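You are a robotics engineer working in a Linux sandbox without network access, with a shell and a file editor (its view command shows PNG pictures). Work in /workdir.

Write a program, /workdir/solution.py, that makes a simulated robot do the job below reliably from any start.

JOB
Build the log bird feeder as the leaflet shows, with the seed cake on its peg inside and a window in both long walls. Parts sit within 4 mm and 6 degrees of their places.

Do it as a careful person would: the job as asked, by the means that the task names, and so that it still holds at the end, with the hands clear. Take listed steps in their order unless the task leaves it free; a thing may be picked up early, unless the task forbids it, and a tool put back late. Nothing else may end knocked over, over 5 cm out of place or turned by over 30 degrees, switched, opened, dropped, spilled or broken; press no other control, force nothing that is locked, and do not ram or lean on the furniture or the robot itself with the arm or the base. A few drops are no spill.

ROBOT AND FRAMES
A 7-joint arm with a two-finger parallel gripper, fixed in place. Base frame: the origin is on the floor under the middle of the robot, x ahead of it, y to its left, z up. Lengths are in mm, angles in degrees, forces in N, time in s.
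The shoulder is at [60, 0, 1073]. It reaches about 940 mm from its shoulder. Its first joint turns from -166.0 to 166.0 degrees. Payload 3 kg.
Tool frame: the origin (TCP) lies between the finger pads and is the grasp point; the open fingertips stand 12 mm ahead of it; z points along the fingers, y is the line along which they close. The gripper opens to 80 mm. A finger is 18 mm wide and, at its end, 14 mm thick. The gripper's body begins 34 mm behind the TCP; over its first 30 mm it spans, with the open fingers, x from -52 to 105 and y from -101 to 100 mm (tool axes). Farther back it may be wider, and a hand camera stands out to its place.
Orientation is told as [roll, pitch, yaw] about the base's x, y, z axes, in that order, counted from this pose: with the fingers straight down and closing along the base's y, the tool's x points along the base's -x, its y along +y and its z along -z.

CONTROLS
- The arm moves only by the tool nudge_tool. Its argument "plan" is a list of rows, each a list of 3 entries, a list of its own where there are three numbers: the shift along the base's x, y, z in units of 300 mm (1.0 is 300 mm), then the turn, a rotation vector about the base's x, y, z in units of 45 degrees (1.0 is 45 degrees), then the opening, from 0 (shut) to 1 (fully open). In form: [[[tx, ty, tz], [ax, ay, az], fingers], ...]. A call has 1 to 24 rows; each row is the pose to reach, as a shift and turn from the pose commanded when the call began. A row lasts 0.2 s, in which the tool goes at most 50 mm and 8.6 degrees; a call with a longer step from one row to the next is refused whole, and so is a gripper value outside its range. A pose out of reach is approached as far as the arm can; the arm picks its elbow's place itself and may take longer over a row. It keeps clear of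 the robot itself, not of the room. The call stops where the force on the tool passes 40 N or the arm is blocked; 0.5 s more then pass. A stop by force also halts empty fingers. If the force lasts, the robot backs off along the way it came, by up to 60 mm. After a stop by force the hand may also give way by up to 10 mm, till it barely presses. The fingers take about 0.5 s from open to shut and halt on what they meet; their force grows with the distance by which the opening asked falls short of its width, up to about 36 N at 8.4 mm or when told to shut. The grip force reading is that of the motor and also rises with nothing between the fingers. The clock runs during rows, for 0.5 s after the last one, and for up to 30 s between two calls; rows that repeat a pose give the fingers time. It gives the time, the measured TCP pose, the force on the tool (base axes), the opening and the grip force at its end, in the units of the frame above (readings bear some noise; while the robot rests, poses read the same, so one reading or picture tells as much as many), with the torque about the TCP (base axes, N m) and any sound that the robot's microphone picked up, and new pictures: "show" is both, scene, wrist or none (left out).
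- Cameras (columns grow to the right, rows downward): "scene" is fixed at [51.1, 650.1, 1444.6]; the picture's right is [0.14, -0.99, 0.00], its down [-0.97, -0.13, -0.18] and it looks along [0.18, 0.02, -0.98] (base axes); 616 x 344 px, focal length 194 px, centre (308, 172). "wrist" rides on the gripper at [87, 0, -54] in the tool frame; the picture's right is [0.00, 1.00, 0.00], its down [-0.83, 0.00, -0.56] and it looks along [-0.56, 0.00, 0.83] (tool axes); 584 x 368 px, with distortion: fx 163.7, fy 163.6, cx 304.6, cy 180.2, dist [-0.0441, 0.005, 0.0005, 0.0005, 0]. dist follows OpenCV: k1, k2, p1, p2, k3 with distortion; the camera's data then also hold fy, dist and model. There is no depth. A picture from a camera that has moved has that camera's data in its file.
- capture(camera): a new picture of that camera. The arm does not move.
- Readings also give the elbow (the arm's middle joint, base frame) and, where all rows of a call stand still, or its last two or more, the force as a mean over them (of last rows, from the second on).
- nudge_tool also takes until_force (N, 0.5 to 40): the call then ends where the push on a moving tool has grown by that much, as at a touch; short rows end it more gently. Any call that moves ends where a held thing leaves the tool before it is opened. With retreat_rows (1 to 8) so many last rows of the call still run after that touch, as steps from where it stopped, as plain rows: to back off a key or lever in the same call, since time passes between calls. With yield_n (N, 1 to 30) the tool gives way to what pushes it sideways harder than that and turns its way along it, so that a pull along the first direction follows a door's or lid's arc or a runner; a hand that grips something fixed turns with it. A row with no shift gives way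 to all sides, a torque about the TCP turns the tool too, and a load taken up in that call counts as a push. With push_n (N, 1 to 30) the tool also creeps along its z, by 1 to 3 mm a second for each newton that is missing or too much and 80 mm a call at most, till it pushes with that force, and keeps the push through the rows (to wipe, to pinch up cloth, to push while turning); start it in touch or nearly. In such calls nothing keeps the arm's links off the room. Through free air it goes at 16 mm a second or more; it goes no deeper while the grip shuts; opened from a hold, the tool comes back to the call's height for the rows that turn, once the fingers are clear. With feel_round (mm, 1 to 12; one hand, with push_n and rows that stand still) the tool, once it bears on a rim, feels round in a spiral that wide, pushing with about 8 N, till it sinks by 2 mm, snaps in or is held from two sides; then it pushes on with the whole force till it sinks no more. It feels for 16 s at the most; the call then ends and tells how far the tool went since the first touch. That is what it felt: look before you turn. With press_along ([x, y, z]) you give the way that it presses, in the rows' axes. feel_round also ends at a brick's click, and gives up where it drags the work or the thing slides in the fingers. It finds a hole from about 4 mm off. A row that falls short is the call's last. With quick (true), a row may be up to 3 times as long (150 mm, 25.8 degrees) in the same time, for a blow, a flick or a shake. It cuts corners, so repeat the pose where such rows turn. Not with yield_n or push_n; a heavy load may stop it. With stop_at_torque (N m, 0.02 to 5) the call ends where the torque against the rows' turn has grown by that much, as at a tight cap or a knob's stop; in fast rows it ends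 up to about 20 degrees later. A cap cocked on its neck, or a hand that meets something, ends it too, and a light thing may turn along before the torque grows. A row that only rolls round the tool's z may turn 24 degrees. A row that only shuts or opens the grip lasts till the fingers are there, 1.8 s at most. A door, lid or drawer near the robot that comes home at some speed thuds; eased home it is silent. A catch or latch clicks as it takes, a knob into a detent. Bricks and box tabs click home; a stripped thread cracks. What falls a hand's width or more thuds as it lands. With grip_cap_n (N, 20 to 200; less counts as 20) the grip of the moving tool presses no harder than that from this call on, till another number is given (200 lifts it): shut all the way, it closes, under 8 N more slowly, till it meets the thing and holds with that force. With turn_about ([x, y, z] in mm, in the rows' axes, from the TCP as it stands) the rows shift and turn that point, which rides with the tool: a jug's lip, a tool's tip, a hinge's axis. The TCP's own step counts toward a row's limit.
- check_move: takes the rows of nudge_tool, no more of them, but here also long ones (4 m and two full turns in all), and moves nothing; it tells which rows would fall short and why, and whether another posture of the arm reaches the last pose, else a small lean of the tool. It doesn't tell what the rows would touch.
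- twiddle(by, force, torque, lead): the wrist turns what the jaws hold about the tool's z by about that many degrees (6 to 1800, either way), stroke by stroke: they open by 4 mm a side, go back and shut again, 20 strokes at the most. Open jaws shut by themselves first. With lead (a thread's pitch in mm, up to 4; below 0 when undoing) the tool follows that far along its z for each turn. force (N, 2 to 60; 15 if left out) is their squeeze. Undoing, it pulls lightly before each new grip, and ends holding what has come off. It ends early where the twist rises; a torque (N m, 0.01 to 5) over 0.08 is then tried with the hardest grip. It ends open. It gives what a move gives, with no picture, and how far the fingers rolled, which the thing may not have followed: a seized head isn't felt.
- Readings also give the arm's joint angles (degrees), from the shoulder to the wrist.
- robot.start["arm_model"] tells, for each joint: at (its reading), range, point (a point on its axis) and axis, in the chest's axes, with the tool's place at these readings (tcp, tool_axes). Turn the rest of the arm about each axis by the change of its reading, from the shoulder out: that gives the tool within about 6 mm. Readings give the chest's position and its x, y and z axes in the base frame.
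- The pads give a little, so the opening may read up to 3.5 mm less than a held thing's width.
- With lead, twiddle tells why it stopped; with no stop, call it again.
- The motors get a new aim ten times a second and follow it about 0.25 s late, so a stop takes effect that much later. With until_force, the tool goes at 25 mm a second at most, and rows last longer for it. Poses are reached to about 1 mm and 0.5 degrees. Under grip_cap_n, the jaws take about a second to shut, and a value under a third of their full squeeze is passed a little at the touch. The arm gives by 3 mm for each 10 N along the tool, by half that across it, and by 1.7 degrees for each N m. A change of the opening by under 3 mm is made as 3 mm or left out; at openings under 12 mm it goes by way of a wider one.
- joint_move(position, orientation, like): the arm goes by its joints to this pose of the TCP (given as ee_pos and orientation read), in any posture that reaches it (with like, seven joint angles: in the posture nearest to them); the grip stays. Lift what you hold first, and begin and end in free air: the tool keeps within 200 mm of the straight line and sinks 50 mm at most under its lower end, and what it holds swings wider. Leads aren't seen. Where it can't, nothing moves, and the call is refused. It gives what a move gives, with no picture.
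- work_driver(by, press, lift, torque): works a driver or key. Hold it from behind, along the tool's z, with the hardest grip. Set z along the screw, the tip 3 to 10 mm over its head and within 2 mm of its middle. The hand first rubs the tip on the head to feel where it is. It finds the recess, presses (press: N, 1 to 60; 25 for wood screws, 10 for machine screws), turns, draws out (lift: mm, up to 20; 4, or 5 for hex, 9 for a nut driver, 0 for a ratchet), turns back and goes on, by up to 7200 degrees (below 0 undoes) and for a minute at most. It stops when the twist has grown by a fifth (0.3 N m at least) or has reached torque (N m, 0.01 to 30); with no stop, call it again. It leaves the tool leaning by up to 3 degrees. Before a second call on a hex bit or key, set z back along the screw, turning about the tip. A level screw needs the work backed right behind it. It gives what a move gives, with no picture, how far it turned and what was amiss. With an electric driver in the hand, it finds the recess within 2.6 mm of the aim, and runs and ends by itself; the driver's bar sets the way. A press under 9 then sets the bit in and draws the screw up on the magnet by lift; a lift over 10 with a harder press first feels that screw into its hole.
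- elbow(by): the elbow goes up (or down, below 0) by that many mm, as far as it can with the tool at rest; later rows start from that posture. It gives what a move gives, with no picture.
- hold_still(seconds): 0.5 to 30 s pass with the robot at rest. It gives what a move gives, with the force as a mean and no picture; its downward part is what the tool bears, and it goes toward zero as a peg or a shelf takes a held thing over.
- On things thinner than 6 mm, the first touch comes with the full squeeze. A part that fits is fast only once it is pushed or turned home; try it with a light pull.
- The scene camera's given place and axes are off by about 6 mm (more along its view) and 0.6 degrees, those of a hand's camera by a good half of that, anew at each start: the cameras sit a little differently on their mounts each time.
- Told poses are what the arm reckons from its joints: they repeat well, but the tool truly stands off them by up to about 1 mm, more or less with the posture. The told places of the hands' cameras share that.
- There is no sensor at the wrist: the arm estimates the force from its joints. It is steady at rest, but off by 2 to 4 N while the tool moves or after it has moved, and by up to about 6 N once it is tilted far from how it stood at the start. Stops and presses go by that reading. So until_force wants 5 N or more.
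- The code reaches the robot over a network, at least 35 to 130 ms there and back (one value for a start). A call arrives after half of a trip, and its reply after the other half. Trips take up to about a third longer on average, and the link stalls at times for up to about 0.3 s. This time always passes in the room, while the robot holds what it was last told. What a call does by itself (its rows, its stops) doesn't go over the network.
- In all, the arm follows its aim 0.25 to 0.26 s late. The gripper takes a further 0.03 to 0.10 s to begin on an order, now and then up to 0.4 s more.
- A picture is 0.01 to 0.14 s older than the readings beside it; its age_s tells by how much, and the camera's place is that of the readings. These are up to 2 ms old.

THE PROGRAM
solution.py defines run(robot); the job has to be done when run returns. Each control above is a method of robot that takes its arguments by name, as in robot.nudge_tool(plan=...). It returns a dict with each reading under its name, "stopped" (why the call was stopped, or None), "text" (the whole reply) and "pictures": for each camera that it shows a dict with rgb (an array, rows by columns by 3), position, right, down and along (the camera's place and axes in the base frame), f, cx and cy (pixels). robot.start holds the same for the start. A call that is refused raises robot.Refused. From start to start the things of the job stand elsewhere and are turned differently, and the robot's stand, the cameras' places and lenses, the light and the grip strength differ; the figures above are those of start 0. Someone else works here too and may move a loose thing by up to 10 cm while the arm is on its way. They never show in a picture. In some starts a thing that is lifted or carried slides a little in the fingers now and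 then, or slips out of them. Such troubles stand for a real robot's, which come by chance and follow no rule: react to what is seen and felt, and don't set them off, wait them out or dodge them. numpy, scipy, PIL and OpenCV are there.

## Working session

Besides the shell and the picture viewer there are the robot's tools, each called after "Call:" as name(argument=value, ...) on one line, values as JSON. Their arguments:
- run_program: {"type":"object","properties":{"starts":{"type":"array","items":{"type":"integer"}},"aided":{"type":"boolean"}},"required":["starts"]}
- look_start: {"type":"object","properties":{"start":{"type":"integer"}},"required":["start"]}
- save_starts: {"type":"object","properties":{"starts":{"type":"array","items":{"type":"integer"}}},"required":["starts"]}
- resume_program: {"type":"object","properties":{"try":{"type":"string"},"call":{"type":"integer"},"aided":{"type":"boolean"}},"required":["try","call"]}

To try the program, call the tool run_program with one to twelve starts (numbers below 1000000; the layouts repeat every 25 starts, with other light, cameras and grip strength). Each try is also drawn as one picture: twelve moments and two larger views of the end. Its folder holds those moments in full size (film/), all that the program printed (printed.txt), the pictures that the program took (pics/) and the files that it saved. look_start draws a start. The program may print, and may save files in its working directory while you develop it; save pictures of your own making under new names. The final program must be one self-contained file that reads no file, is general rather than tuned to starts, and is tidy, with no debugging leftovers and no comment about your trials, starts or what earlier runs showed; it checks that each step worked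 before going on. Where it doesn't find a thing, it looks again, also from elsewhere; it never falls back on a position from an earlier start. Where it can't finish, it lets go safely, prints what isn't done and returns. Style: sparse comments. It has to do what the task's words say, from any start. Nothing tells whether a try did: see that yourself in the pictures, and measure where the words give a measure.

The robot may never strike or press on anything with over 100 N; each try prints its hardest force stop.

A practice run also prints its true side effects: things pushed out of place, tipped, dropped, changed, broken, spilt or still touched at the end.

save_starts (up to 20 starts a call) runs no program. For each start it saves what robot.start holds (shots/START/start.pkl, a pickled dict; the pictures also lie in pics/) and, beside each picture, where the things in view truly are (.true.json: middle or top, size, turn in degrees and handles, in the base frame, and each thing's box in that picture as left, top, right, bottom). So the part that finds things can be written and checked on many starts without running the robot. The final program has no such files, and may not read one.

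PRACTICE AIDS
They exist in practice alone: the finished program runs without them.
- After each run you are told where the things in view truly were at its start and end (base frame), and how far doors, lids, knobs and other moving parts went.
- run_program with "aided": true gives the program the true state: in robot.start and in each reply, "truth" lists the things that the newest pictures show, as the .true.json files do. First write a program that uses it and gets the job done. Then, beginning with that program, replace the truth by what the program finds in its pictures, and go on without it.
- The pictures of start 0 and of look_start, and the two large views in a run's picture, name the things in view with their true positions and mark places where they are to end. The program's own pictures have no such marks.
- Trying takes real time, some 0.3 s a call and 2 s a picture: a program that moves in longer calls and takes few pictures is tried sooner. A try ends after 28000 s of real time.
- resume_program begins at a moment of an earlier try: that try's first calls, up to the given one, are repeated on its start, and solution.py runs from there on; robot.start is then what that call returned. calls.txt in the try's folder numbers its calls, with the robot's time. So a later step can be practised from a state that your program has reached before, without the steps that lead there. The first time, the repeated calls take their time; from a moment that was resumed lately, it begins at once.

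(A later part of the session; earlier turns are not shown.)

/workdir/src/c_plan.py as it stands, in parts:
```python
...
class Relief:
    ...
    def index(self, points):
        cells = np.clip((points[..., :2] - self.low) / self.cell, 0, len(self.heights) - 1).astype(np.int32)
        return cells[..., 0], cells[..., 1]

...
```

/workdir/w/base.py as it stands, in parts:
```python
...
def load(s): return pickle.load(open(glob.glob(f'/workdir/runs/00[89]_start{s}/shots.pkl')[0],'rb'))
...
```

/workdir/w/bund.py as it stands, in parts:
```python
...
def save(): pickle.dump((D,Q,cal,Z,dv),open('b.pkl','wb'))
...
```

View /tmp/around0.png

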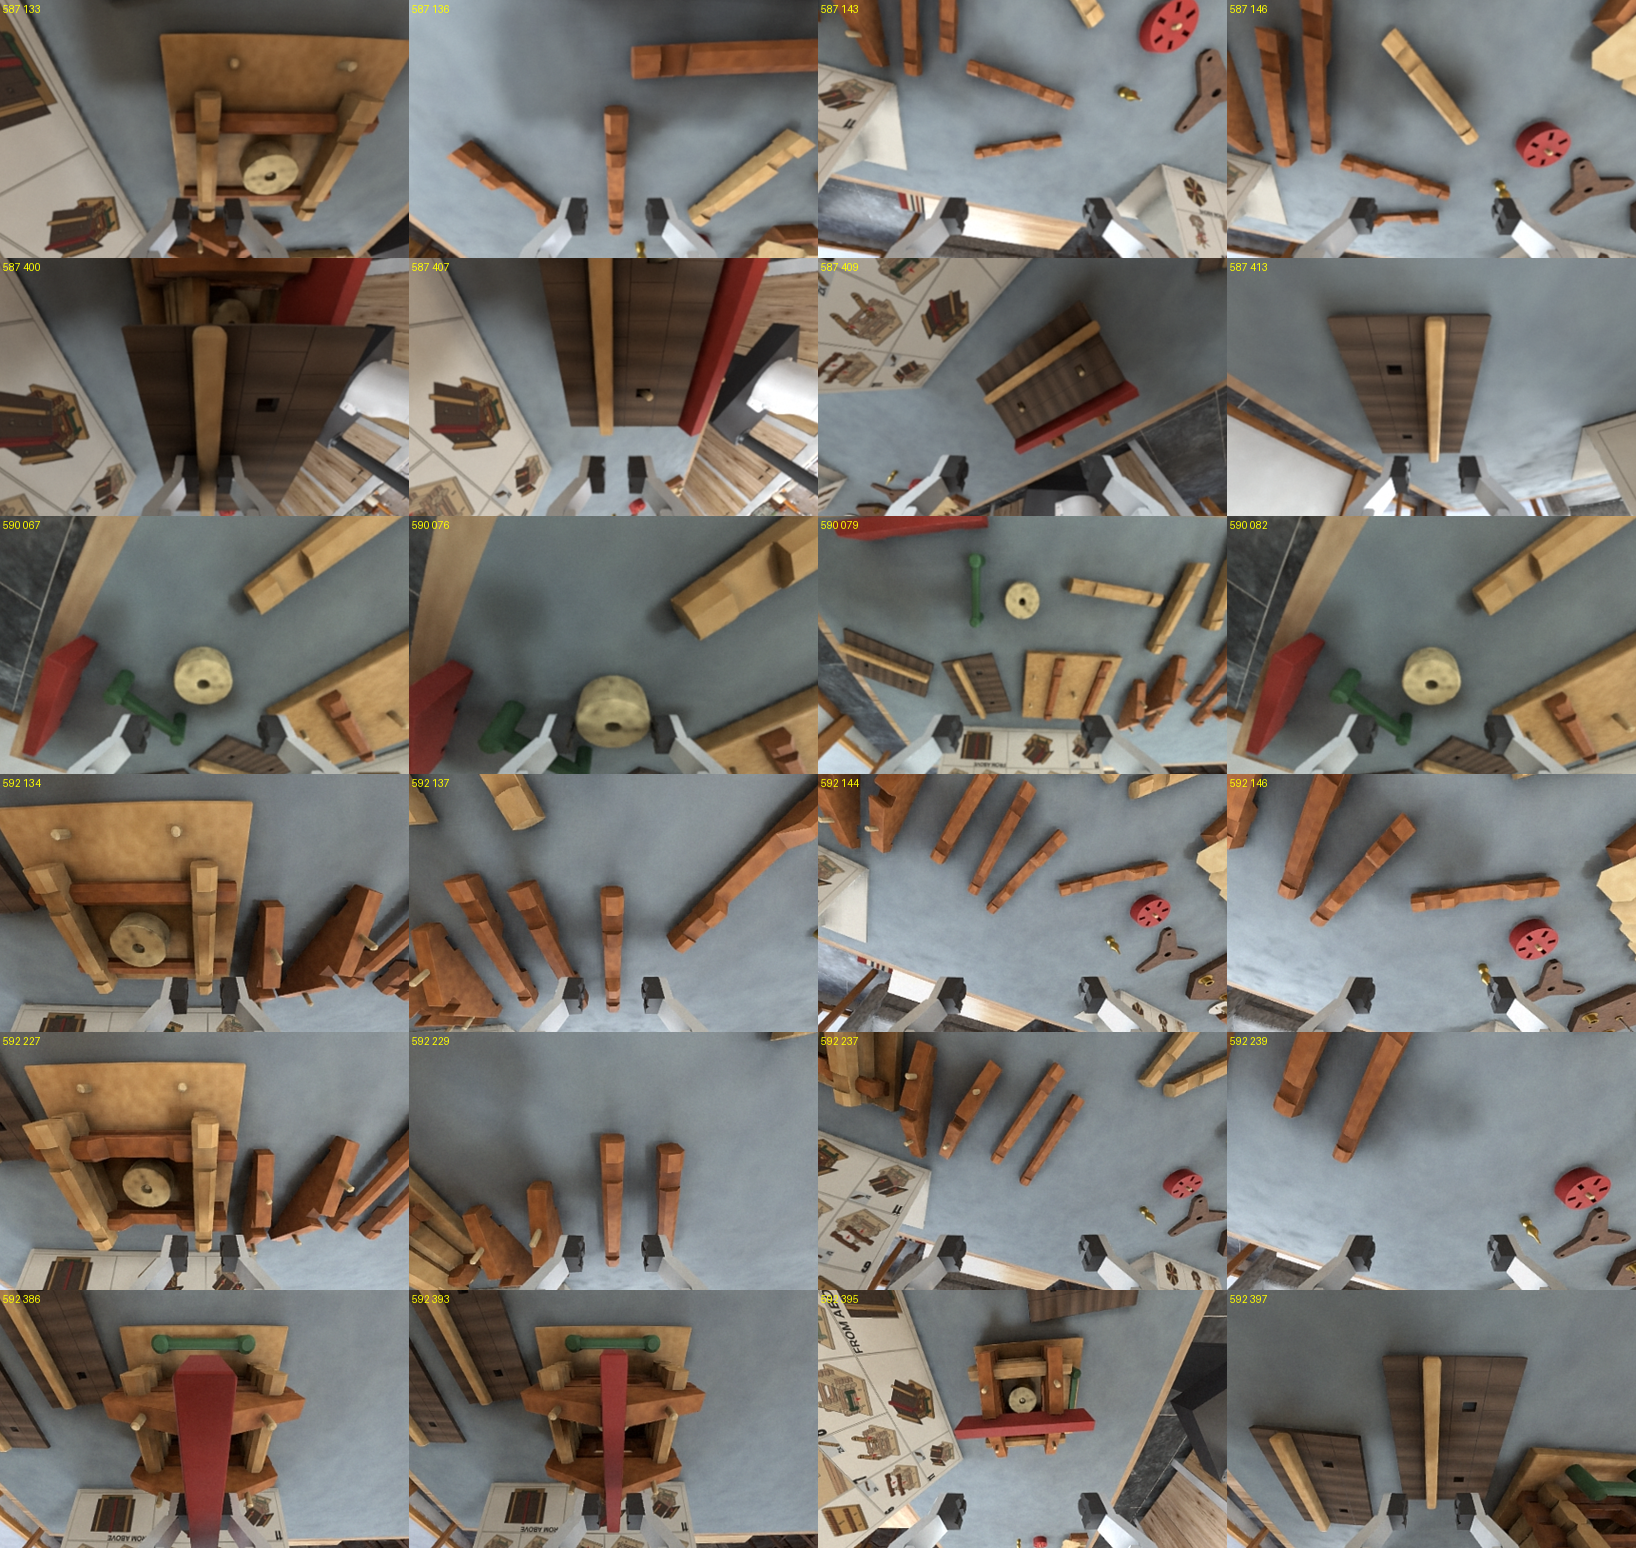

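View /tmp/around.png

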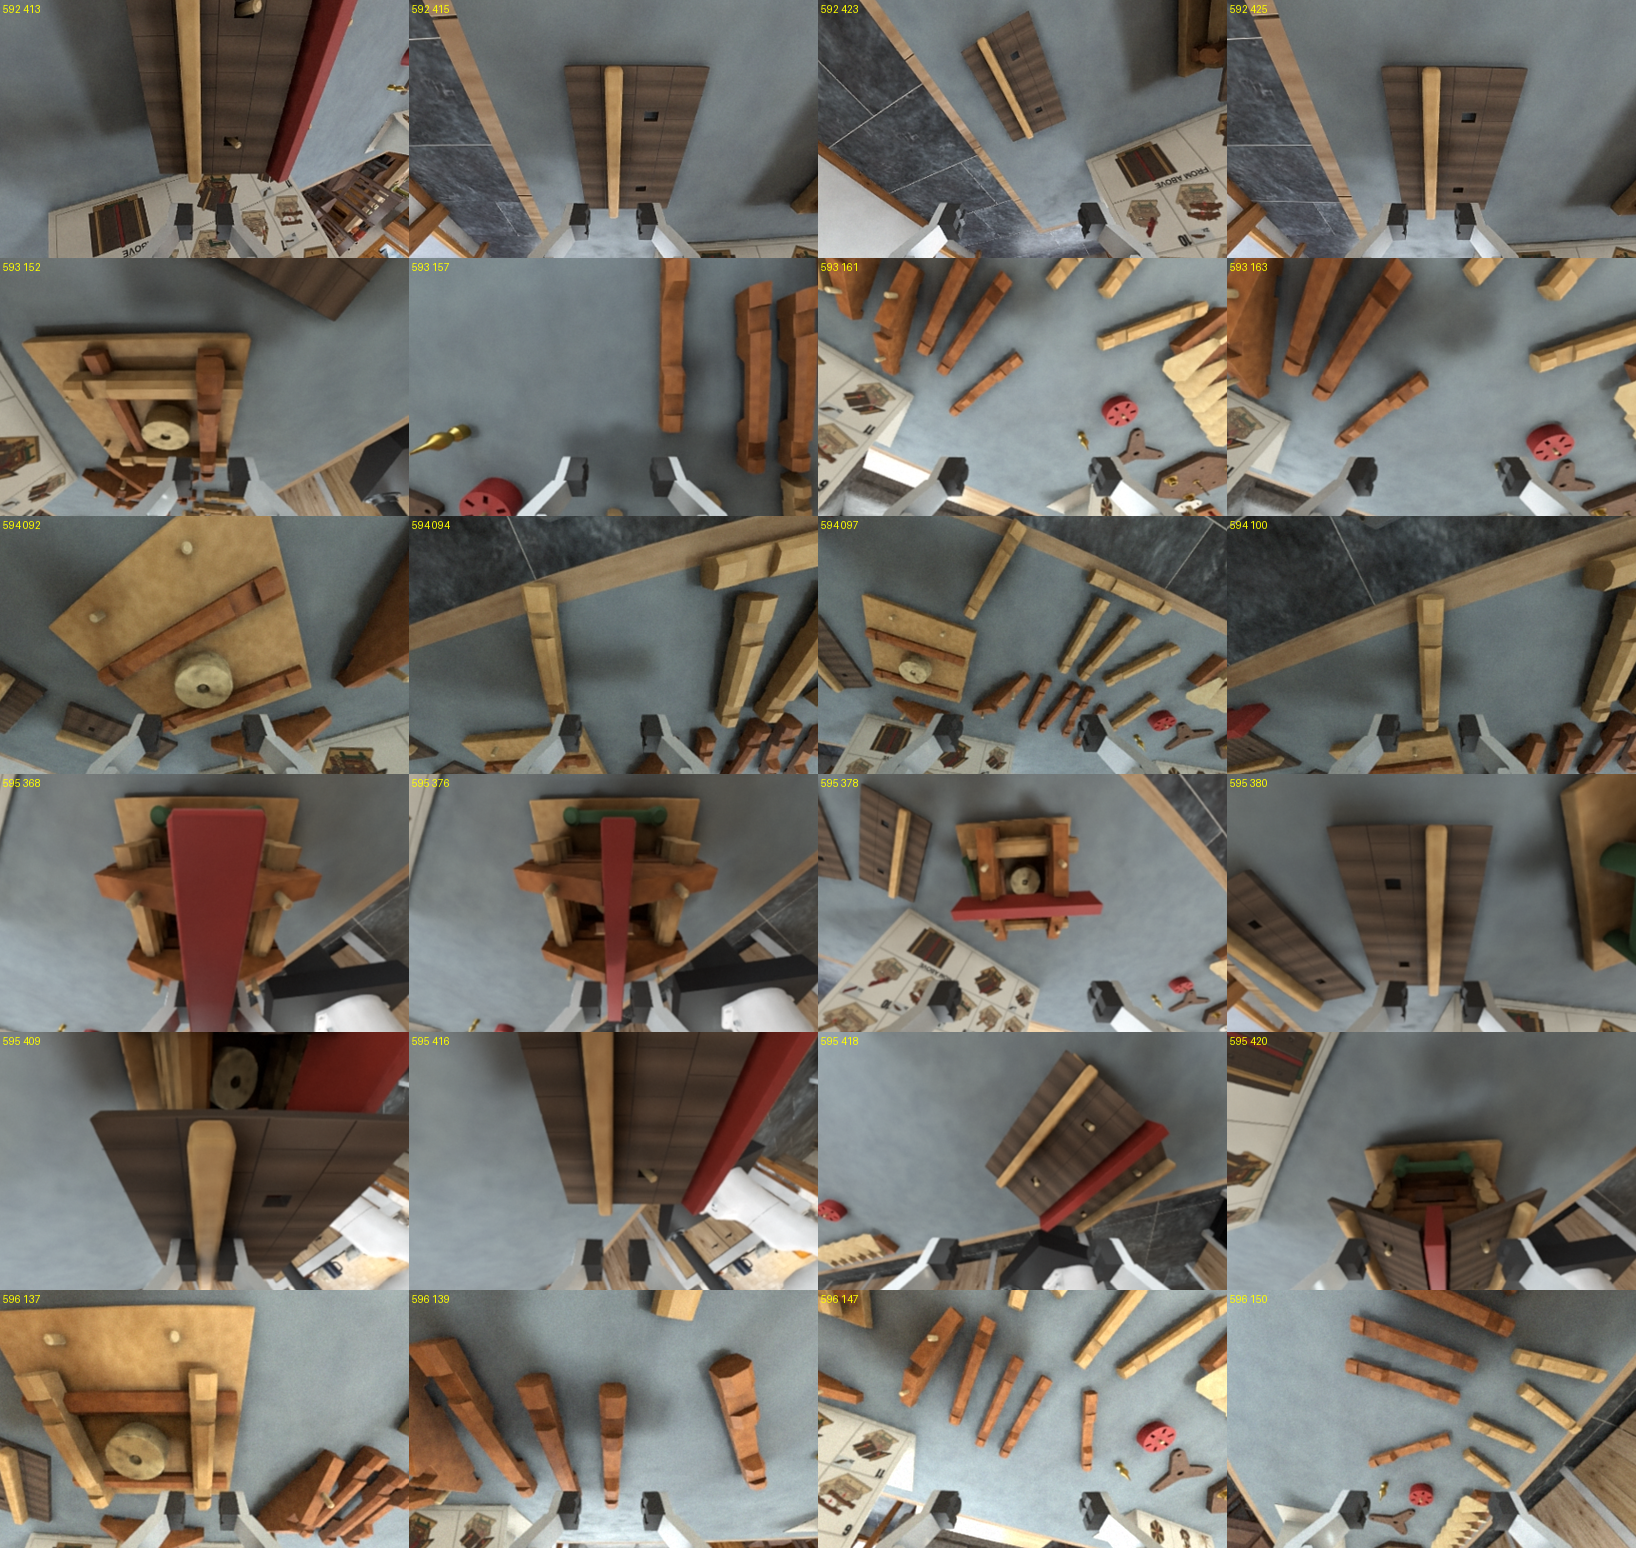

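```bash
cd /workdir; python3 - <<'EOF'
import glob,os
for s,n in [(587,143),(590,79),(592,144),(592,237),(592,423),(593,161),(594,97),(596,147)]:
    pics=[os.path.basename(p)[:3] for p in sorted(glob.glob(f'runs/061_start{s}/pics/*_wrist.png'))]
    k=pics.index(f'{n:03d}')
    calls=[l.split() for l in open(f'runs/061_start{s}/calls.txt')]
    caps=[i for i,c in enumerate(calls) if c[3]=='capture']
    a,b=caps[k-2],caps[k-1]
    print(s,n,len(pics),len(caps),' '.join(f"{c[1]}{c[3][0]}" for c in calls[a:b+1]))
EOF
python3 - <<'EOF'
import glob,os,json,numpy as np
from PIL import Image, ImageDraw
# pictures taken while the perch and the gables are built in
W,H=400,300
runs=sorted(glob.glob('/workdir/runs/061_start*'))
for k in (0,6):
    sheet=Image.new('RGB',(W*4,H*6))
    for r,run in enumerate(runs[k:k+6]):
        pics=sorted(glob.glob(run+'/pics/*_wrist.png'))
        end=json.load(open(pics[-2][:-3]+'json'))
        near=[p for p in pics[-42:-14]]
        def cake(p):
            a=np.asarray(Image.open(p).convert('RGB')).astype(float)[60:260,230:380]
            return ((a[...,1]/(a[...,0]+1)>0.84)&(a[...,1]/(a[...,0]+1)<0.97)&(a[...,2]/(a[...,1]+1)<0.72)&(a[...,0]>70)).sum()
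        best=sorted(sorted(near,key=cake)[-4:])
        for c,p in enumerate(best):
            im=Image.open(p).convert('RGB').crop((160,50,450,268)).resize((W,H),Image.LANCZOS).point(lambda v:255*(v/255)**0.7)
            ImageDraw.Draw(im).text((3,3),run[-3:]+' '+os.path.basename(p)[:3],fill=(255,255,0))
            sheet.paste(im,(c*W,r*H))
    sheet.save(f'/tmp/sheet{k//6}.png')
EOF
```

```text
587 143 108 107 202.3c 203.1n 205.5n 206.8n 208.0n 208.7n 211.4n 211.5c
590 79 100 99 132.8c 133.5n 135.9n 136.0c
592 144 111 110 199.5c 200.3n 202.7n 204.1n 205.3n 206.1n 207.9n 208.0c
592 237 111 110 317.3c 318.1n 320.5n 322.0n 323.1n 323.9n 325.9n 326.0c
592 423 111 110 577.6c 578.4n 580.8n 582.1n 583.4n 584.2n 585.6n 585.7c
593 161 103 102 225.8c 226.8n 230.8n 230.9c
594 97 105 104 159.4c 160.5n 162.1n 162.2c
596 147 105 104 220.2c 221.2n 223.7n 225.1n 226.4n 227.2n 228.8n 228.9c
```

View /tmp/sheet0.png

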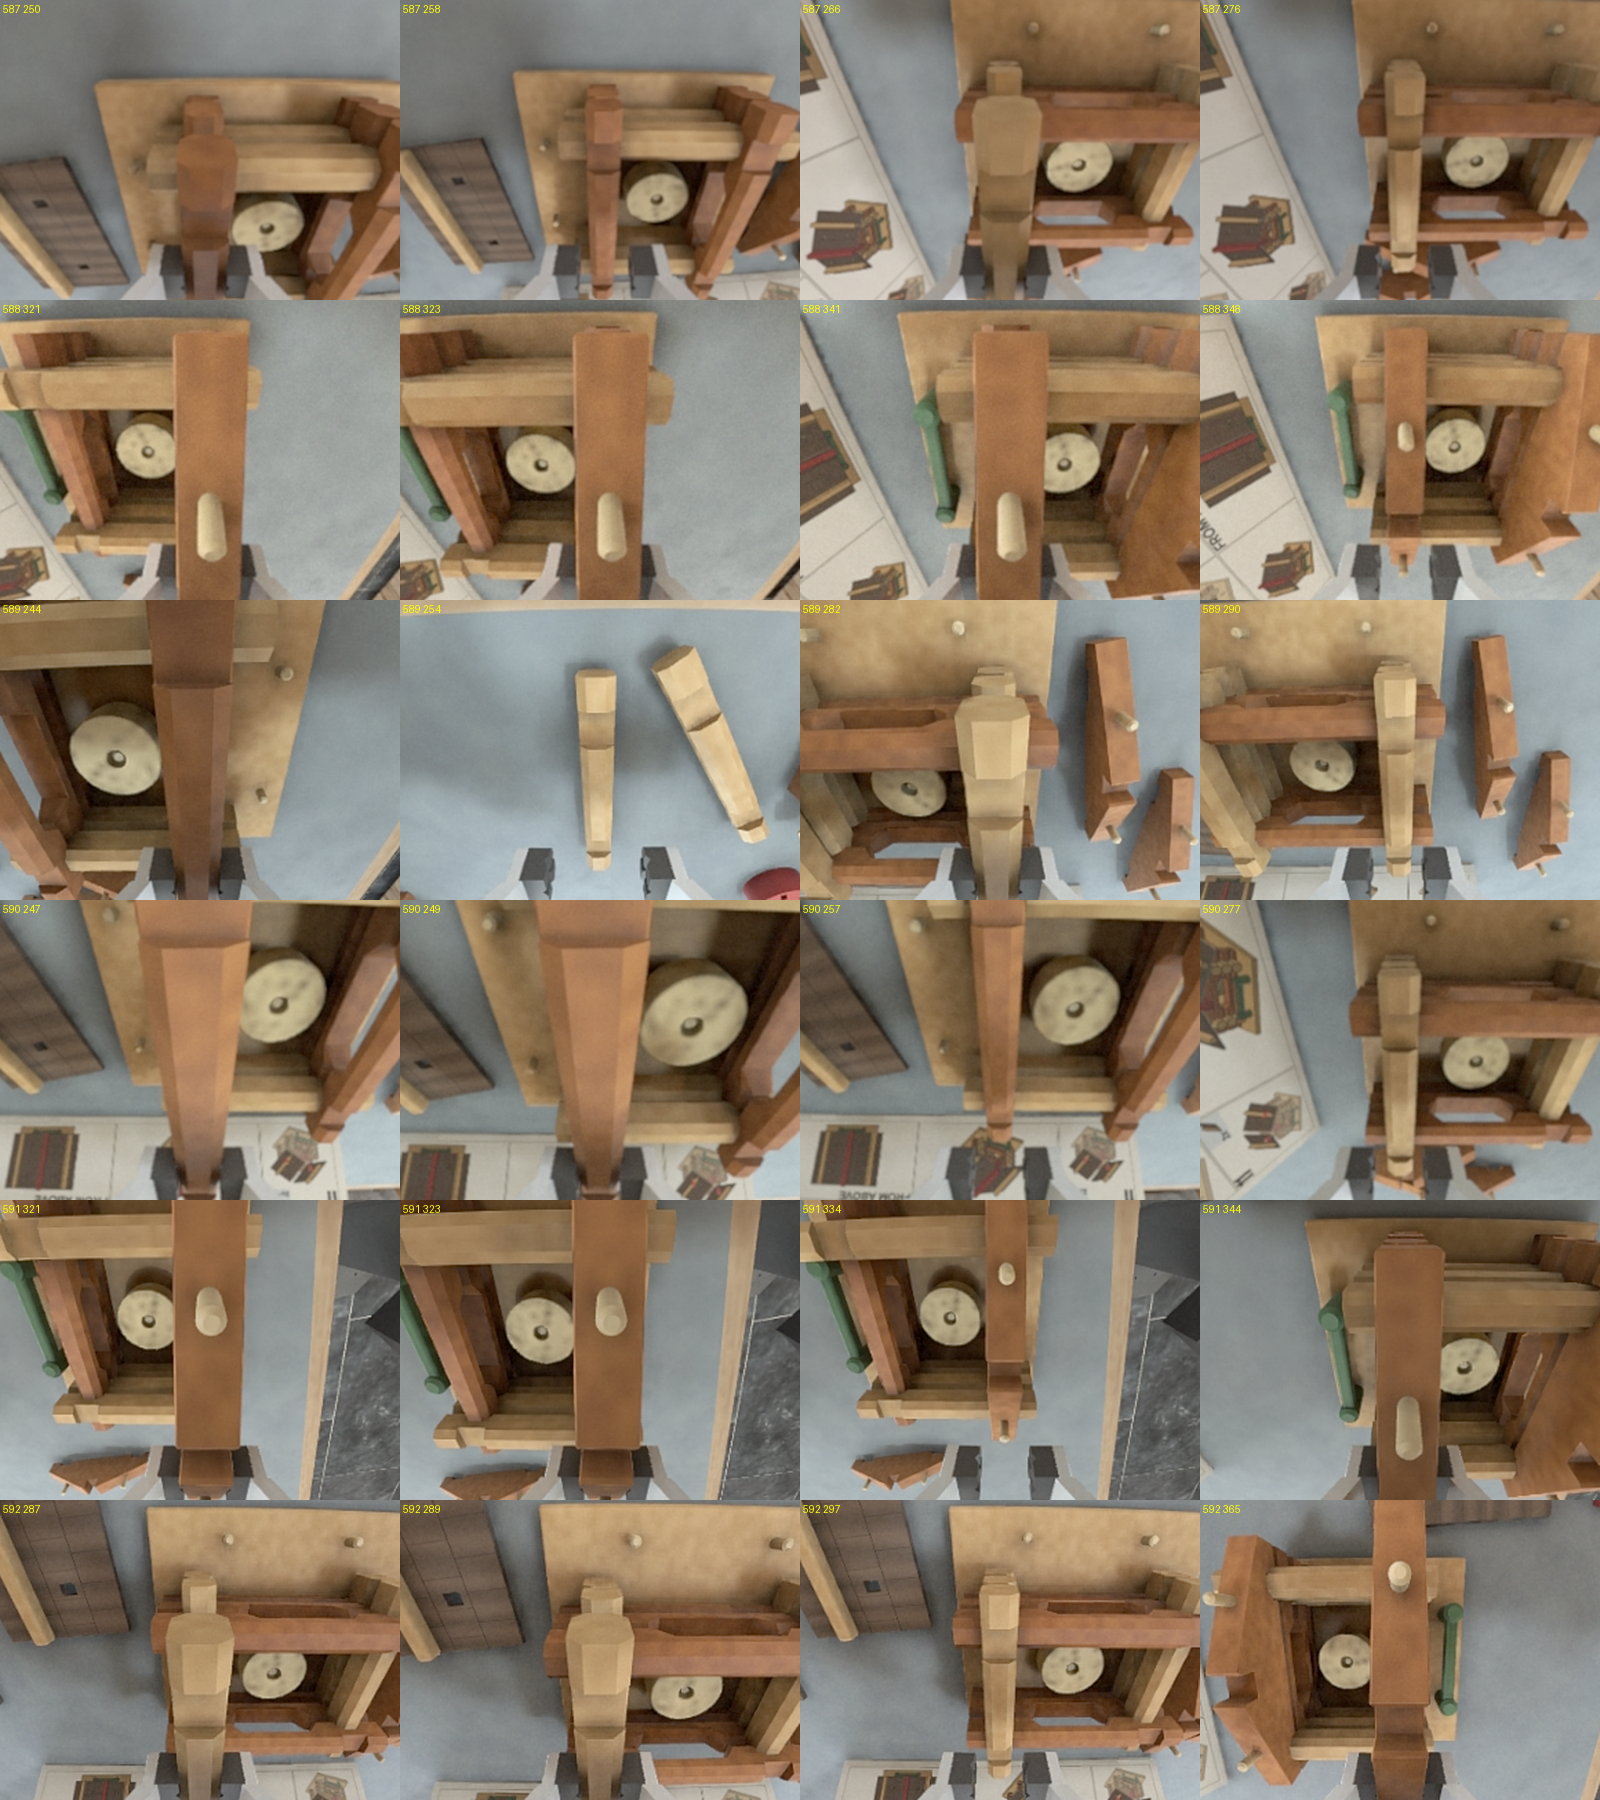

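View /tmp/sheet1.png

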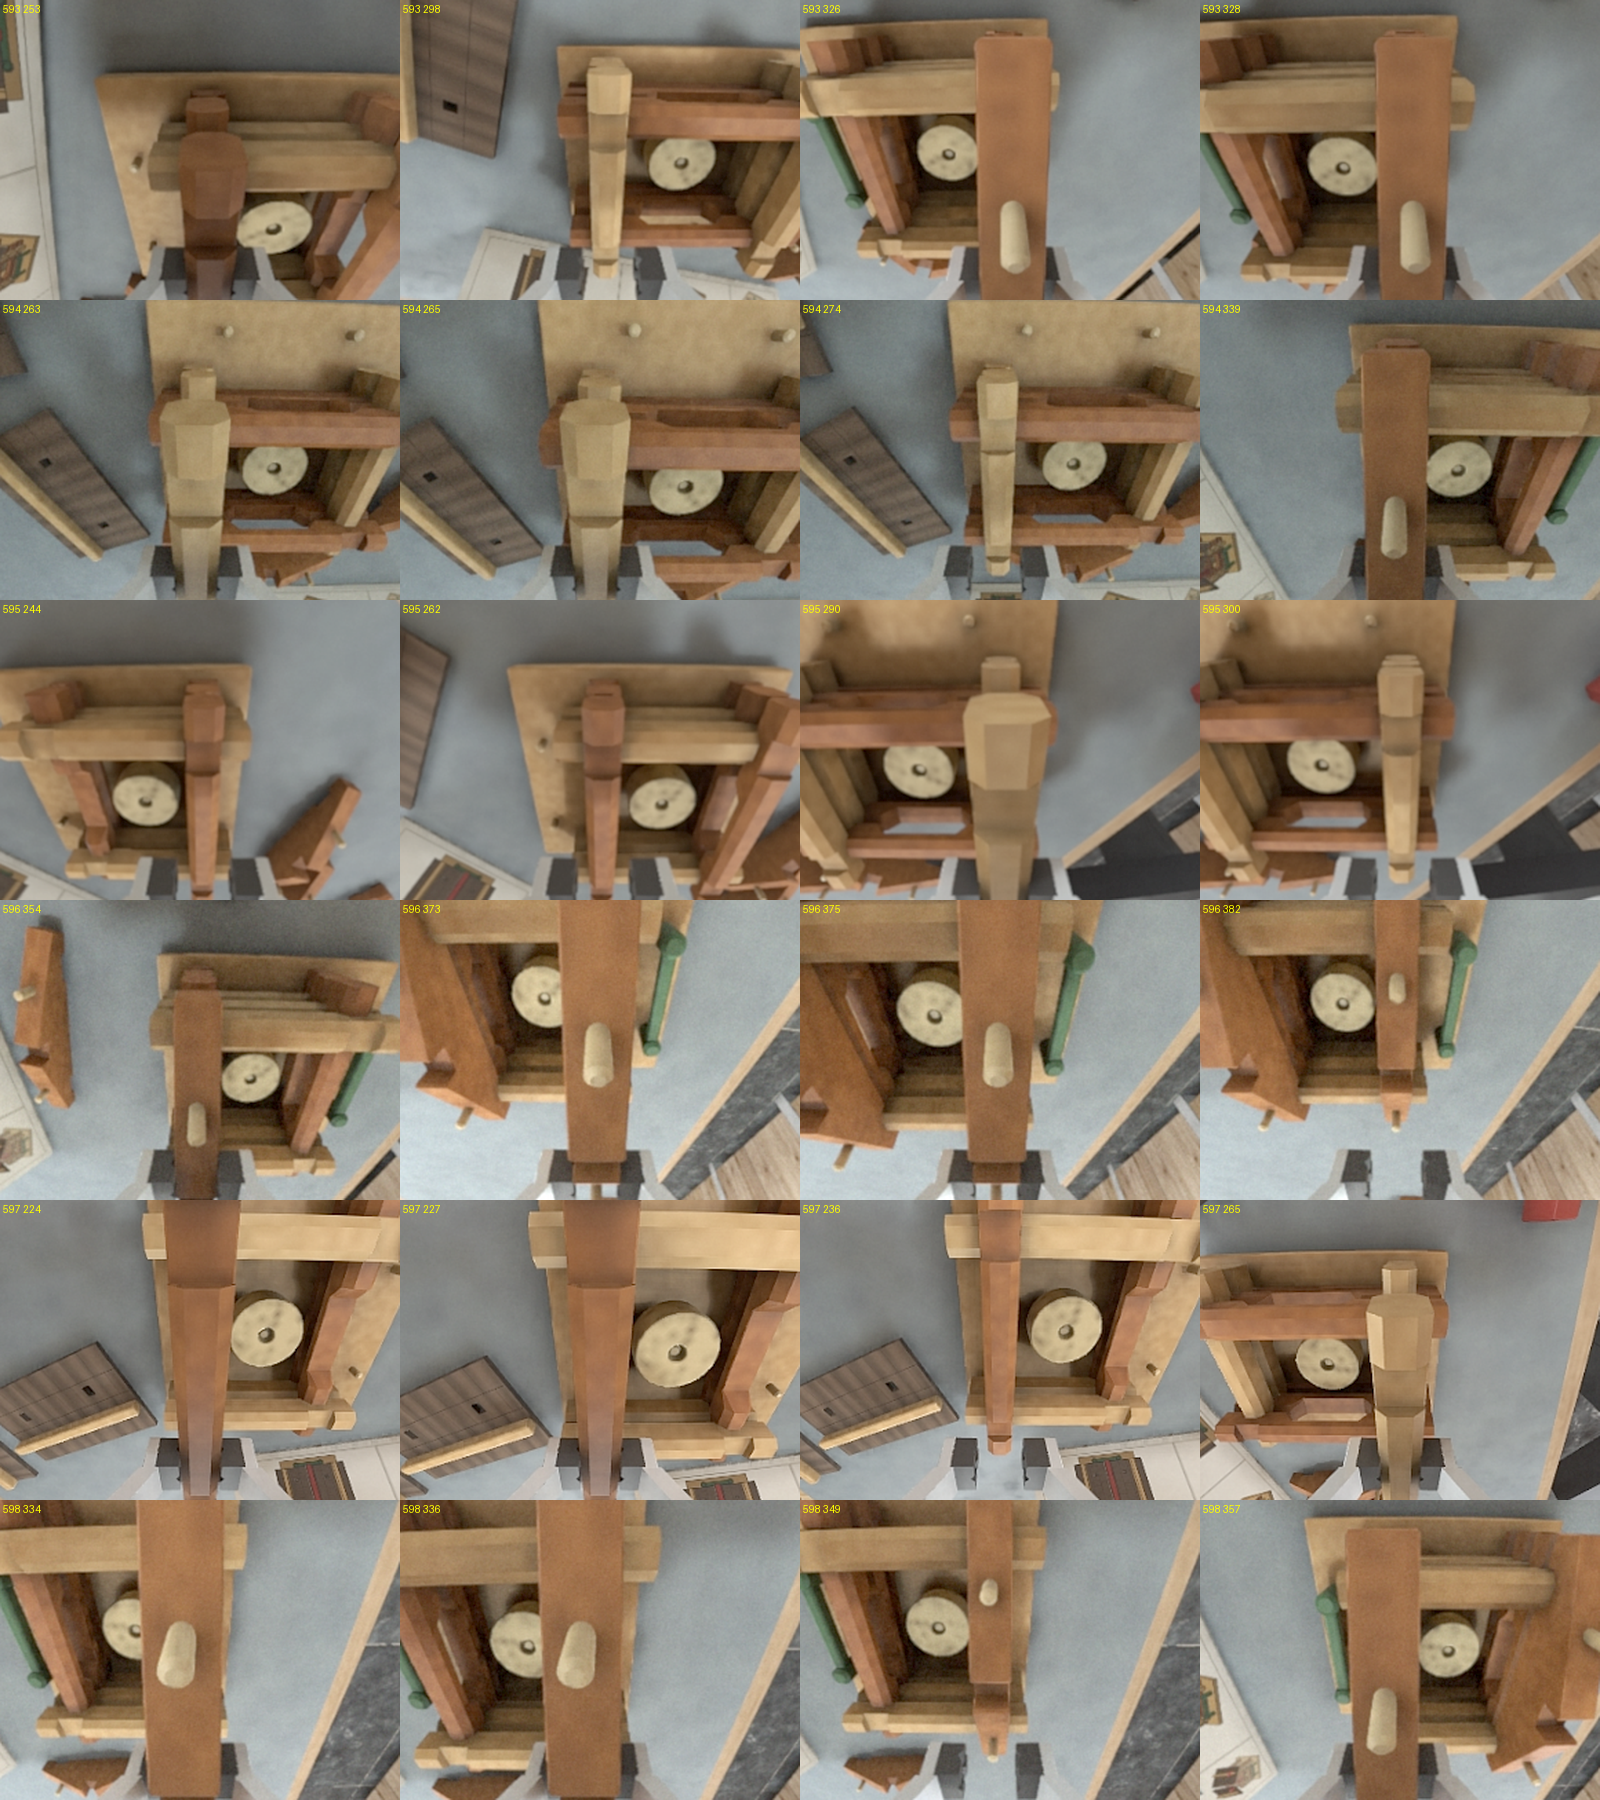

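Call:
run_program(starts=[599,600,601,602,603,604,605,606,607,608,609,610])

```text
start 599: the program ran to its end; ended at 603 s after 397 calls; force stops 0; side effects: none; picture: runs/062_start599/film.png
truly, at the start (base frame, mm): feeder floor middle [470.0, 343.0, 758.0], turned -45.0 degrees; seed cake middle [645.0, 102.0, 752.0], turned 120.0 degrees; short log middle [89.0, 564.0, 752.0], turned 44.0 degrees; short log middle [147.0, 486.0, 752.0], turned -109.0 degrees; window log middle [311.0, 824.0, 752.0], turned 113.0 degrees; window log middle [250.0, 656.0, 752.0], turned 30.0 degrees; short log middle [152.0, 719.0, 752.0], turned 33.0 degrees; short log middle [187.0, 394.0, 752.0], turned 20.0 degrees; window log middle [307.0, 625.0, 752.0], turned 46.0 degrees; window log middle [335.0, 599.0, 752.0], turned 45.0 degrees; short log middle [302.0, 274.0, 752.0], turned -96.0 degrees; short log middle [251.0, 361.0, 752.0], turned 45.0 degrees; gable middle [431.0, 539.0, 764.0], turned -151.0 degrees; roof half middle [668.0, 278.0, 750.0], turned -39.0 degrees; gable middle [570.0, 462.0, 764.0], turned 120.0 degrees; roof half middle [825.0, 181.0, 750.0], turned 167.0 degrees
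truly, at the end (base frame, mm): feeder floor middle [470.0, 343.0, 758.0], turned -45.0 degrees; window log middle [449.0, 323.0, 780.0], turned 135.0 degrees; window log middle [449.0, 323.0, 805.0], turned 135.0 degrees; short log middle [521.0, 313.0, 768.0], turned -135.0 degrees; gable middle [449.0, 323.0, 842.0], turned -45.0 degrees; roof half middle [524.0, 310.0, 854.0], turned -45.0 degrees; gable middle [511.0, 385.0, 842.0], turned 135.0 degrees; roof half middle [437.0, 397.0, 854.0], turned 135.0 degrees; ridge beam middle [481.0, 354.0, 866.0], turned 45.0 degrees; perch middle [418.0, 291.0, 773.0], turned -45.0 degrees; leaflet middle [669.0, 618.0, 873.0], turned -46.0 degrees
The bird feeder is built.

start 600: the program ran to its end; ended at 594 s after 378 calls; force stops 0; side effects: none; picture: runs/062_start600/film.png
truly, at the start (base frame, mm): feeder floor middle [406.0, 503.0, 758.0], turned -131.0 degrees; seed cake middle [406.0, 289.0, 752.0], turned -23.0 degrees; short log middle [-73.0, 679.0, 752.0], turned -158.0 degrees; short log middle [3.0, 605.0, 752.0], turned -137.0 degrees; window log middle [73.0, 826.0, 752.0], turned 77.0 degrees; window log middle [143.0, 739.0, 752.0], turned 43.0 degrees; short log middle [58.0, 553.0, 752.0], turned 76.0 degrees; short log middle [217.0, 349.0, 752.0], turned -69.0 degrees; window log middle [175.0, 691.0, 752.0], turned 50.0 degrees; window log middle [222.0, 680.0, 752.0], turned 45.0 degrees; short log middle [126.0, 504.0, 752.0], turned 52.0 degrees; short log middle [146.0, 456.0, 752.0], turned 47.0 degrees; gable middle [253.0, 642.0, 764.0], turned -135.0 degrees; roof half middle [552.0, 381.0, 750.0], turned -38.0 degrees; gable middle [297.0,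 624.0, 764.0], turned 46.0 degrees; roof half middle [725.0, 306.0, 750.0], turned -110.0 degrees
truly, at the end (base frame, mm): feeder floor middle [406.0, 504.0, 758.0], turned -131.0 degrees; window log middle [451.0, 465.0, 780.0], turned 49.0 degrees; short log middle [380.0, 450.0, 768.0], turned -41.0 degrees; window log middle [452.0, 465.0, 805.0], turned 49.0 degrees; gable middle [452.0, 464.0, 842.0], turned -131.0 degrees; roof half middle [459.0, 540.0, 854.0], turned 49.0 degrees; gable middle [385.0, 522.0, 842.0], turned 49.0 degrees; roof half middle [378.0, 446.0, 854.0], turned -131.0 degrees; ridge beam middle [419.0, 493.0, 866.0], turned -41.0 degrees; leaflet middle [532.0, 723.0, 873.0], turned -37.0 degrees
The bird feeder is built.

start 601: the program ran to its end; ended at 606 s after 386 calls; force stops 0; side effects: none; picture: runs/062_start601/film.png
truly, at the start (base frame, mm): 
truly, at the end (base frame, mm): feeder floor middle [616.0, -91.0, 758.0], turned 10.0 degrees; short log middle [556.0, -85.0, 768.0], turned 100.0 degrees; window log middle [621.0, -118.0, 780.0], turned -170.0 degrees; window log middle [606.0, -32.0, 780.0], turned 10.0 degrees; short log middle [670.0, -66.0, 817.0], turned -80.0 degrees; short log middle [557.0, -84.0, 793.0], turned 100.0 degrees; short log middle [671.0, -65.0, 793.0], turned 100.0 degrees; short log middle [671.0, -66.0, 768.0], turned -80.0 degrees; gable middle [606.0, -32.0, 842.0], turned 10.0 degrees; roof half middle [674.0, -66.0, 854.0], turned 9.0 degrees; gable middle [620.0, -119.0, 842.0], turned 10.0 degrees; roof half middle [552.0, -87.0, 854.0], turned -171.0 degrees; ridge beam middle [613.0, -76.0, 866.0], turned -81.0 degrees; perch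 middle [628.0, -162.0, 773.0], turned 10.0 degrees; leaflet middle [906.0, -39.0, 873.0], turned -92.0 degrees
The bird feeder is built.

start 602: the program ran to its end; ended at 647 s after 397 calls; force stops 0; side effects: none; picture: runs/062_start602/film.png
truly, at the start (base frame, mm): 
truly, at the end (base frame, mm): feeder floor middle [377.0, 401.0, 758.0], turned -91.0 degrees; gable middle [348.0, 402.0, 842.0], turned 89.0 degrees; roof half middle [392.0, 339.0, 854.0], turned -91.0 degrees; gable middle [436.0, 400.0, 842.0], turned 89.0 degrees; roof half middle [393.0, 463.0, 854.0], turned 89.0 degrees; ridge beam middle [392.0, 401.0, 866.0], turned 179.0 degrees; perch middle [304.0, 401.0, 773.0], turned 89.0 degrees; leaflet middle [684.0, 587.0, 873.0], turned -43.0 degrees
The bird feeder is built.

start 603: the program ran to its end; ended at 664 s after 434 calls; force stops 0; side effects: none; picture: runs/062_start603/film.png
truly, at the start (base frame, mm): feeder floor middle [530.0, 122.0, 758.0], turned 90.0 degrees; seed cake middle [664.0, -88.0, 752.0], turned -11.0 degrees; short log middle [215.0, 404.0, 752.0], turned 51.0 degrees; short log middle [216.0, 333.0, 752.0], turned 48.0 degrees; window log middle [381.0, 658.0, 752.0], turned 68.0 degrees; window log middle [413.0, 543.0, 752.0], turned 62.0 degrees; short log middle [129.0, 424.0, 752.0], turned 30.0 degrees; short log middle [282.0, 268.0, 752.0], turned 18.0 degrees; window log middle [404.0, 429.0, 752.0], turned 51.0 degrees; window log middle [434.0, 397.0, 752.0], turned 45.0 degrees; short log middle [345.0, 215.0, 752.0], turned 48.0 degrees; short log middle [378.0, 195.0, 752.0], turned 45.0 degrees; gable middle [471.0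, 384.0, 764.0], turned 43.0 degrees; roof half middle [748.0, 32.0, 750.0], turned -34.0 degrees; gable middle [671.0, 277.0, 764.0], turned -42.0 degrees; roof half middle [945.0, -9.0, 750.0], turned -50.0 degrees
truly, at the end (base frame, mm): feeder floor middle [530.0, 123.0, 758.0], turned 90.0 degrees; short log middle [515.0, 65.0, 768.0], turned -1.0 degrees; window log middle [472.0, 124.0, 780.0], turned 89.0 degrees; short log middle [515.0, 65.0, 817.0], turned -1.0 degrees; short log middle [516.0, 181.0, 768.0], turned -1.0 degrees; window log middle [471.0, 124.0, 805.0], turned 89.0 degrees; short log middle [516.0, 181.0, 793.0], turned -1.0 degrees; short log middle [514.0, 65.0, 793.0], turned -1.0 degrees; gable middle [559.0, 122.0, 842.0], turned 89.0 degrees; roof half middle [515.0, 61.0, 854.0], turned -91.0 degrees; gable middle [471.0, 123.0, 842.0], turned -90.0 degrees; roof half middle [515.0, 184.0, 854.0], turned 90.0 degrees; ridge beam middle [515.0, 123.0, 866.0], turned -1.0 degrees; leaflet middle [737.0, 472.0, 873.0], turned -38.0 degrees
The bird feeder is built.

start 604: the program ran to its end; ended at 651 s after 400 calls; force stops 0; side effects: none; picture: runs/062_start604/film.png
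truly, at the start (base frame, mm): feeder floor middle [359.0, 496.0, 758.0], turned 100.0 degrees; seed cake middle [436.0, 322.0, 752.0], turned 129.0 degrees; short log middle [-99.0, 310.0, 752.0], turned -34.0 degrees; short log middle [-145.0, 570.0, 752.0], turned 47.0 degrees; window log middle [-2.0, 735.0, 752.0], turned -82.0 degrees; window log middle [-23.0, 501.0, 752.0], turned 97.0 degrees; short log middle [52.0, 351.0, 752.0], turned 83.0 degrees; short log middle [197.0, 337.0, 752.0], turned 104.0 degrees; window log middle [24.0, 543.0, 752.0], turned 90.0 degrees; window log middle [69.0, 549.0, 752.0], turned 96.0 degrees; short log middle [118.0, 339.0, 752.0], turned 101.0 degrees; short log middle [301.0, 297.0, 752.0], turned 139.0 degrees; gable middle [120.0, 526.0, 764.0], turned -85.0 degrees; roof half middle [544.0, 508.0, 750.0], turned 0.0 degrees; gable middle [202.0, 584.0, 764.0], turned 76.0 degrees; roof half middle [674.0, 584.0, 750.0], turned 176.0 degrees
truly, at the end (base frame, mm): feeder floor middle [359.0, 496.0, 758.0], turned 100.0 degrees; gable middle [301.0, 485.0, 842.0], turned -79.0 degrees; roof half middle [333.0, 554.0, 854.0], turned 100.0 degrees; gable middle [388.0, 501.0, 842.0], turned 100.0 degrees; roof half middle [356.0, 432.0, 854.0], turned -80.0 degrees; ridge beam middle [344.0, 493.0, 866.0], turned -170.0 degrees
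The bird feeder is built.

start 605: the program ran to its end; ended at 682 s after 412 calls; force stops 0; side effects: none; picture: runs/062_start605/film.png
truly, at the start (base frame, mm): 
truly, at the end (base frame, mm): feeder floor middle [373.0, 475.0, 758.0], turned 63.0 degrees; window log middle [399.0, 462.0, 780.0], turned 63.0 degrees; short log middle [334.0, 431.0, 793.0], turned 153.0 degrees; short log middle [387.0, 534.0, 793.0], turned -27.0 degrees; window log middle [400.0, 462.0, 805.0], turned 63.0 degrees; short log middle [334.0, 431.0, 768.0], turned -27.0 degrees; gable middle [321.0, 502.0, 842.0], turned 63.0 degrees; roof half middle [389.0, 537.0, 854.0], turned 63.0 degrees; gable middle [399.0, 462.0, 842.0], turned 63.0 degrees; roof half middle [332.0, 427.0, 854.0], turned -118.0 degrees; ridge beam middle [361.0, 482.0, 866.0], turned -27.0 degrees; perch middle [439.0, 442.0, 773.0], turned -117.0 degrees; leaflet middle [543.0, 717.0, 873.0], turned -45.0 degrees
The bird feeder is built.

start 606: the program ran to its end; ended at 685 s after 432 calls; force stops 0; side effects: none; picture: runs/062_start606/film.png
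truly, at the start (base frame, mm): 
truly, at the end (base frame, mm): feeder floor middle [315.0, 326.0, 758.0], turned -132.0 degrees; gable middle [360.0, 287.0, 842.0], turned 48.0 degrees; roof half middle [368.0, 362.0, 854.0], turned 48.0 degrees; gable middle [294.0, 345.0, 842.0], turned 48.0 degrees; roof half middle [286.0, 270.0, 854.0], turned -132.0 degrees; ridge beam middle [327.0, 317.0, 866.0], turned -42.0 degrees; perch middle [261.0, 374.0, 773.0], turned -132.0 degrees
The bird feeder is built.

start 607: the program ran to its end; ended at 595 s after 371 calls; force stops 0; side effects: none; picture: runs/062_start607/film.png
truly, at the start (base frame, mm): 
truly, at the end (base frame, mm): feeder floor middle [384.0, 468.0, 758.0], turned -37.0 degrees; gable middle [419.0, 517.0, 842.0], turned 144.0 degrees; roof half middle [344.0, 519.0, 854.0], turned 144.0 degrees; gable middle [367.0, 446.0, 842.0], turned 144.0 degrees; roof half middle [442.0, 444.0, 854.0], turned -36.0 degrees; ridge beam middle [393.0, 481.0, 866.0], turned -126.0 degrees; perch middle [340.0, 410.0, 773.0], turned 143.0 degrees; leaflet middle [604.0, 664.0, 873.0], turned -47.0 degrees
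The bird feeder is built.

start 608: the program ran to its end; ended at 309 s after 174 calls; force stops 0; side effects: none; picture: runs/062_start608/film.png
truly, at the start (base frame, mm): feeder floor middle [429.0, 286.0, 758.0], turned -43.0 degrees; seed cake middle [577.0, 243.0, 752.0], turned -45.0 degrees; short log middle [134.0, 589.0, 752.0], turned 46.0 degrees; short log middle [165.0, 548.0, 752.0], turned 40.0 degrees; window log middle [302.0, 738.0, 752.0], turned 73.0 degrees; window log middle [204.0, 813.0, 752.0], turned 56.0 degrees; short log middle [203.0, 522.0, 752.0], turned 45.0 degrees; short log middle [225.0, 482.0, 752.0], turned 41.0 degrees; window log middle [332.0, 635.0, 752.0], turned 45.0 degrees; window log middle [368.0, 603.0, 752.0], turned 45.0 degrees; short log middle [94.0, 660.0, 752.0], turned 69.0 degrees; short log middle [305.0, 432.0, 752.0], turned -85.0 degrees; gable middle [387.0, 570.0, 764.0], turned 45.0 degrees; roof half middle [710.0, 303.0, 750.0], turned -49.0 degrees; gable middle [529.0, 539.0, 764.0], turned 95.0 degrees; roof half middle [767.0, 115.0, 750.0], turned -5.0 degrees
truly, at the end (base frame, mm): feeder floor middle [429.0, 286.0, 758.0], turned -43.0 degrees; seed cake middle [437.0, 303.0, 782.0], turned -19.0 degrees; short log middle [134.0, 589.0, 752.0], turned 46.0 degrees; short log middle [165.0, 548.0, 752.0], turned 40.0 degrees; window log middle [302.0, 738.0, 752.0], turned 73.0 degrees; window log middle [204.0, 813.0, 752.0], turned 56.0 degrees; short log middle [203.0, 522.0, 752.0], turned 45.0 degrees; short log middle [225.0, 482.0, 752.0], turned 41.0 degrees; window log middle [332.0, 635.0, 752.0], turned 45.0 degrees; window log middle [368.0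, 603.0, 752.0], turned 45.0 degrees; short log middle [94.0, 660.0, 752.0], turned 69.0 degrees; short log middle [305.0, 432.0, 752.0], turned -85.0 degrees; gable middle [387.0, 570.0, 764.0], turned 45.0 degrees; roof half middle [710.0, 303.0, 750.0], turned -49.0 degrees; gable middle [529.0, 539.0, 764.0], turned 95.0 degrees; roof half middle [767.0, 115.0, 750.0], turned -5.0 degrees
Stopped: no cake was found. Not built in: 1 x cake, 2 x short log, 2 x notch-up log, 2 x short log, 2 x notch-down log, 2 x short log, 1 x perch, 2 x gable, 1 x ridge, 2 x roof half.

start 609: the program ran to its end; ended at 642 s after 396 calls; force stops 0; side effects: none; picture: runs/062_start609/film.png
truly, at the start (base frame, mm): 
truly, at the end (base frame, mm): feeder floor middle [495.0, 475.0, 758.0], turned -136.0 degrees; short log middle [549.0, 504.0, 817.0], turned 133.0 degrees; short log middle [549.0, 504.0, 793.0], turned 134.0 degrees; window log middle [476.0, 496.0, 780.0], turned 43.0 degrees; short log middle [465.0, 425.0, 793.0], turned 134.0 degrees; window log middle [477.0, 496.0, 805.0], turned 43.0 degrees; short log middle [464.0, 425.0, 768.0], turned 134.0 degrees; short log middle [548.0, 504.0, 768.0], turned 134.0 degrees; gable middle [537.0, 432.0, 842.0], turned 43.0 degrees; roof half middle [461.0, 422.0, 854.0], turned -137.0 degrees; gable middle [477.0, 496.0, 842.0], turned 43.0 degrees; roof half middle [552.0, 507.0, 854.0], turned 43.0 degrees; ridge beam middle [507.0, 465.0, 866.0], turned -47.0 degrees; perch middle [445.0, 528.0, 773.0], turned -137.0 degrees; leaflet middle [712.0, 632.0, 873.0], turned -41.0 degrees
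The bird feeder is built.

start 610: the program ran to its end; ended at 767 s after 477 calls; force stops 0; side effects: none; picture: runs/062_start610/film.png
truly, at the start (base frame, mm): 
truly, at the end (base frame, mm): feeder floor middle [472.0, 357.0, 758.0], turned -19.0 degrees; short log middle [424.0, 390.0, 817.0], turned -110.0 degrees; short log middle [423.0, 390.0, 793.0], turned 71.0 degrees; window log middle [463.0, 330.0, 780.0], turned -19.0 degrees; window log middle [464.0, 329.0, 805.0], turned 161.0 degrees; short log middle [533.0, 352.0, 817.0], turned -110.0 degrees; gable middle [463.0, 330.0, 842.0], turned -19.0 degrees; roof half middle [420.0, 391.0, 854.0], turned 160.0 degrees; gable middle [494.0, 413.0, 842.0], turned 161.0 degrees; roof half middle [537.0, 351.0, 854.0], turned -20.0 degrees; ridge beam middle [479.0, 371.0, 866.0], turned -110.0 degrees; perch middle [449.0, 288.0, 773.0], turned 161.0 degrees; leaflet middle [675.0, 515.0, 873.0], turned -46.0 degrees
The bird feeder is built.
```

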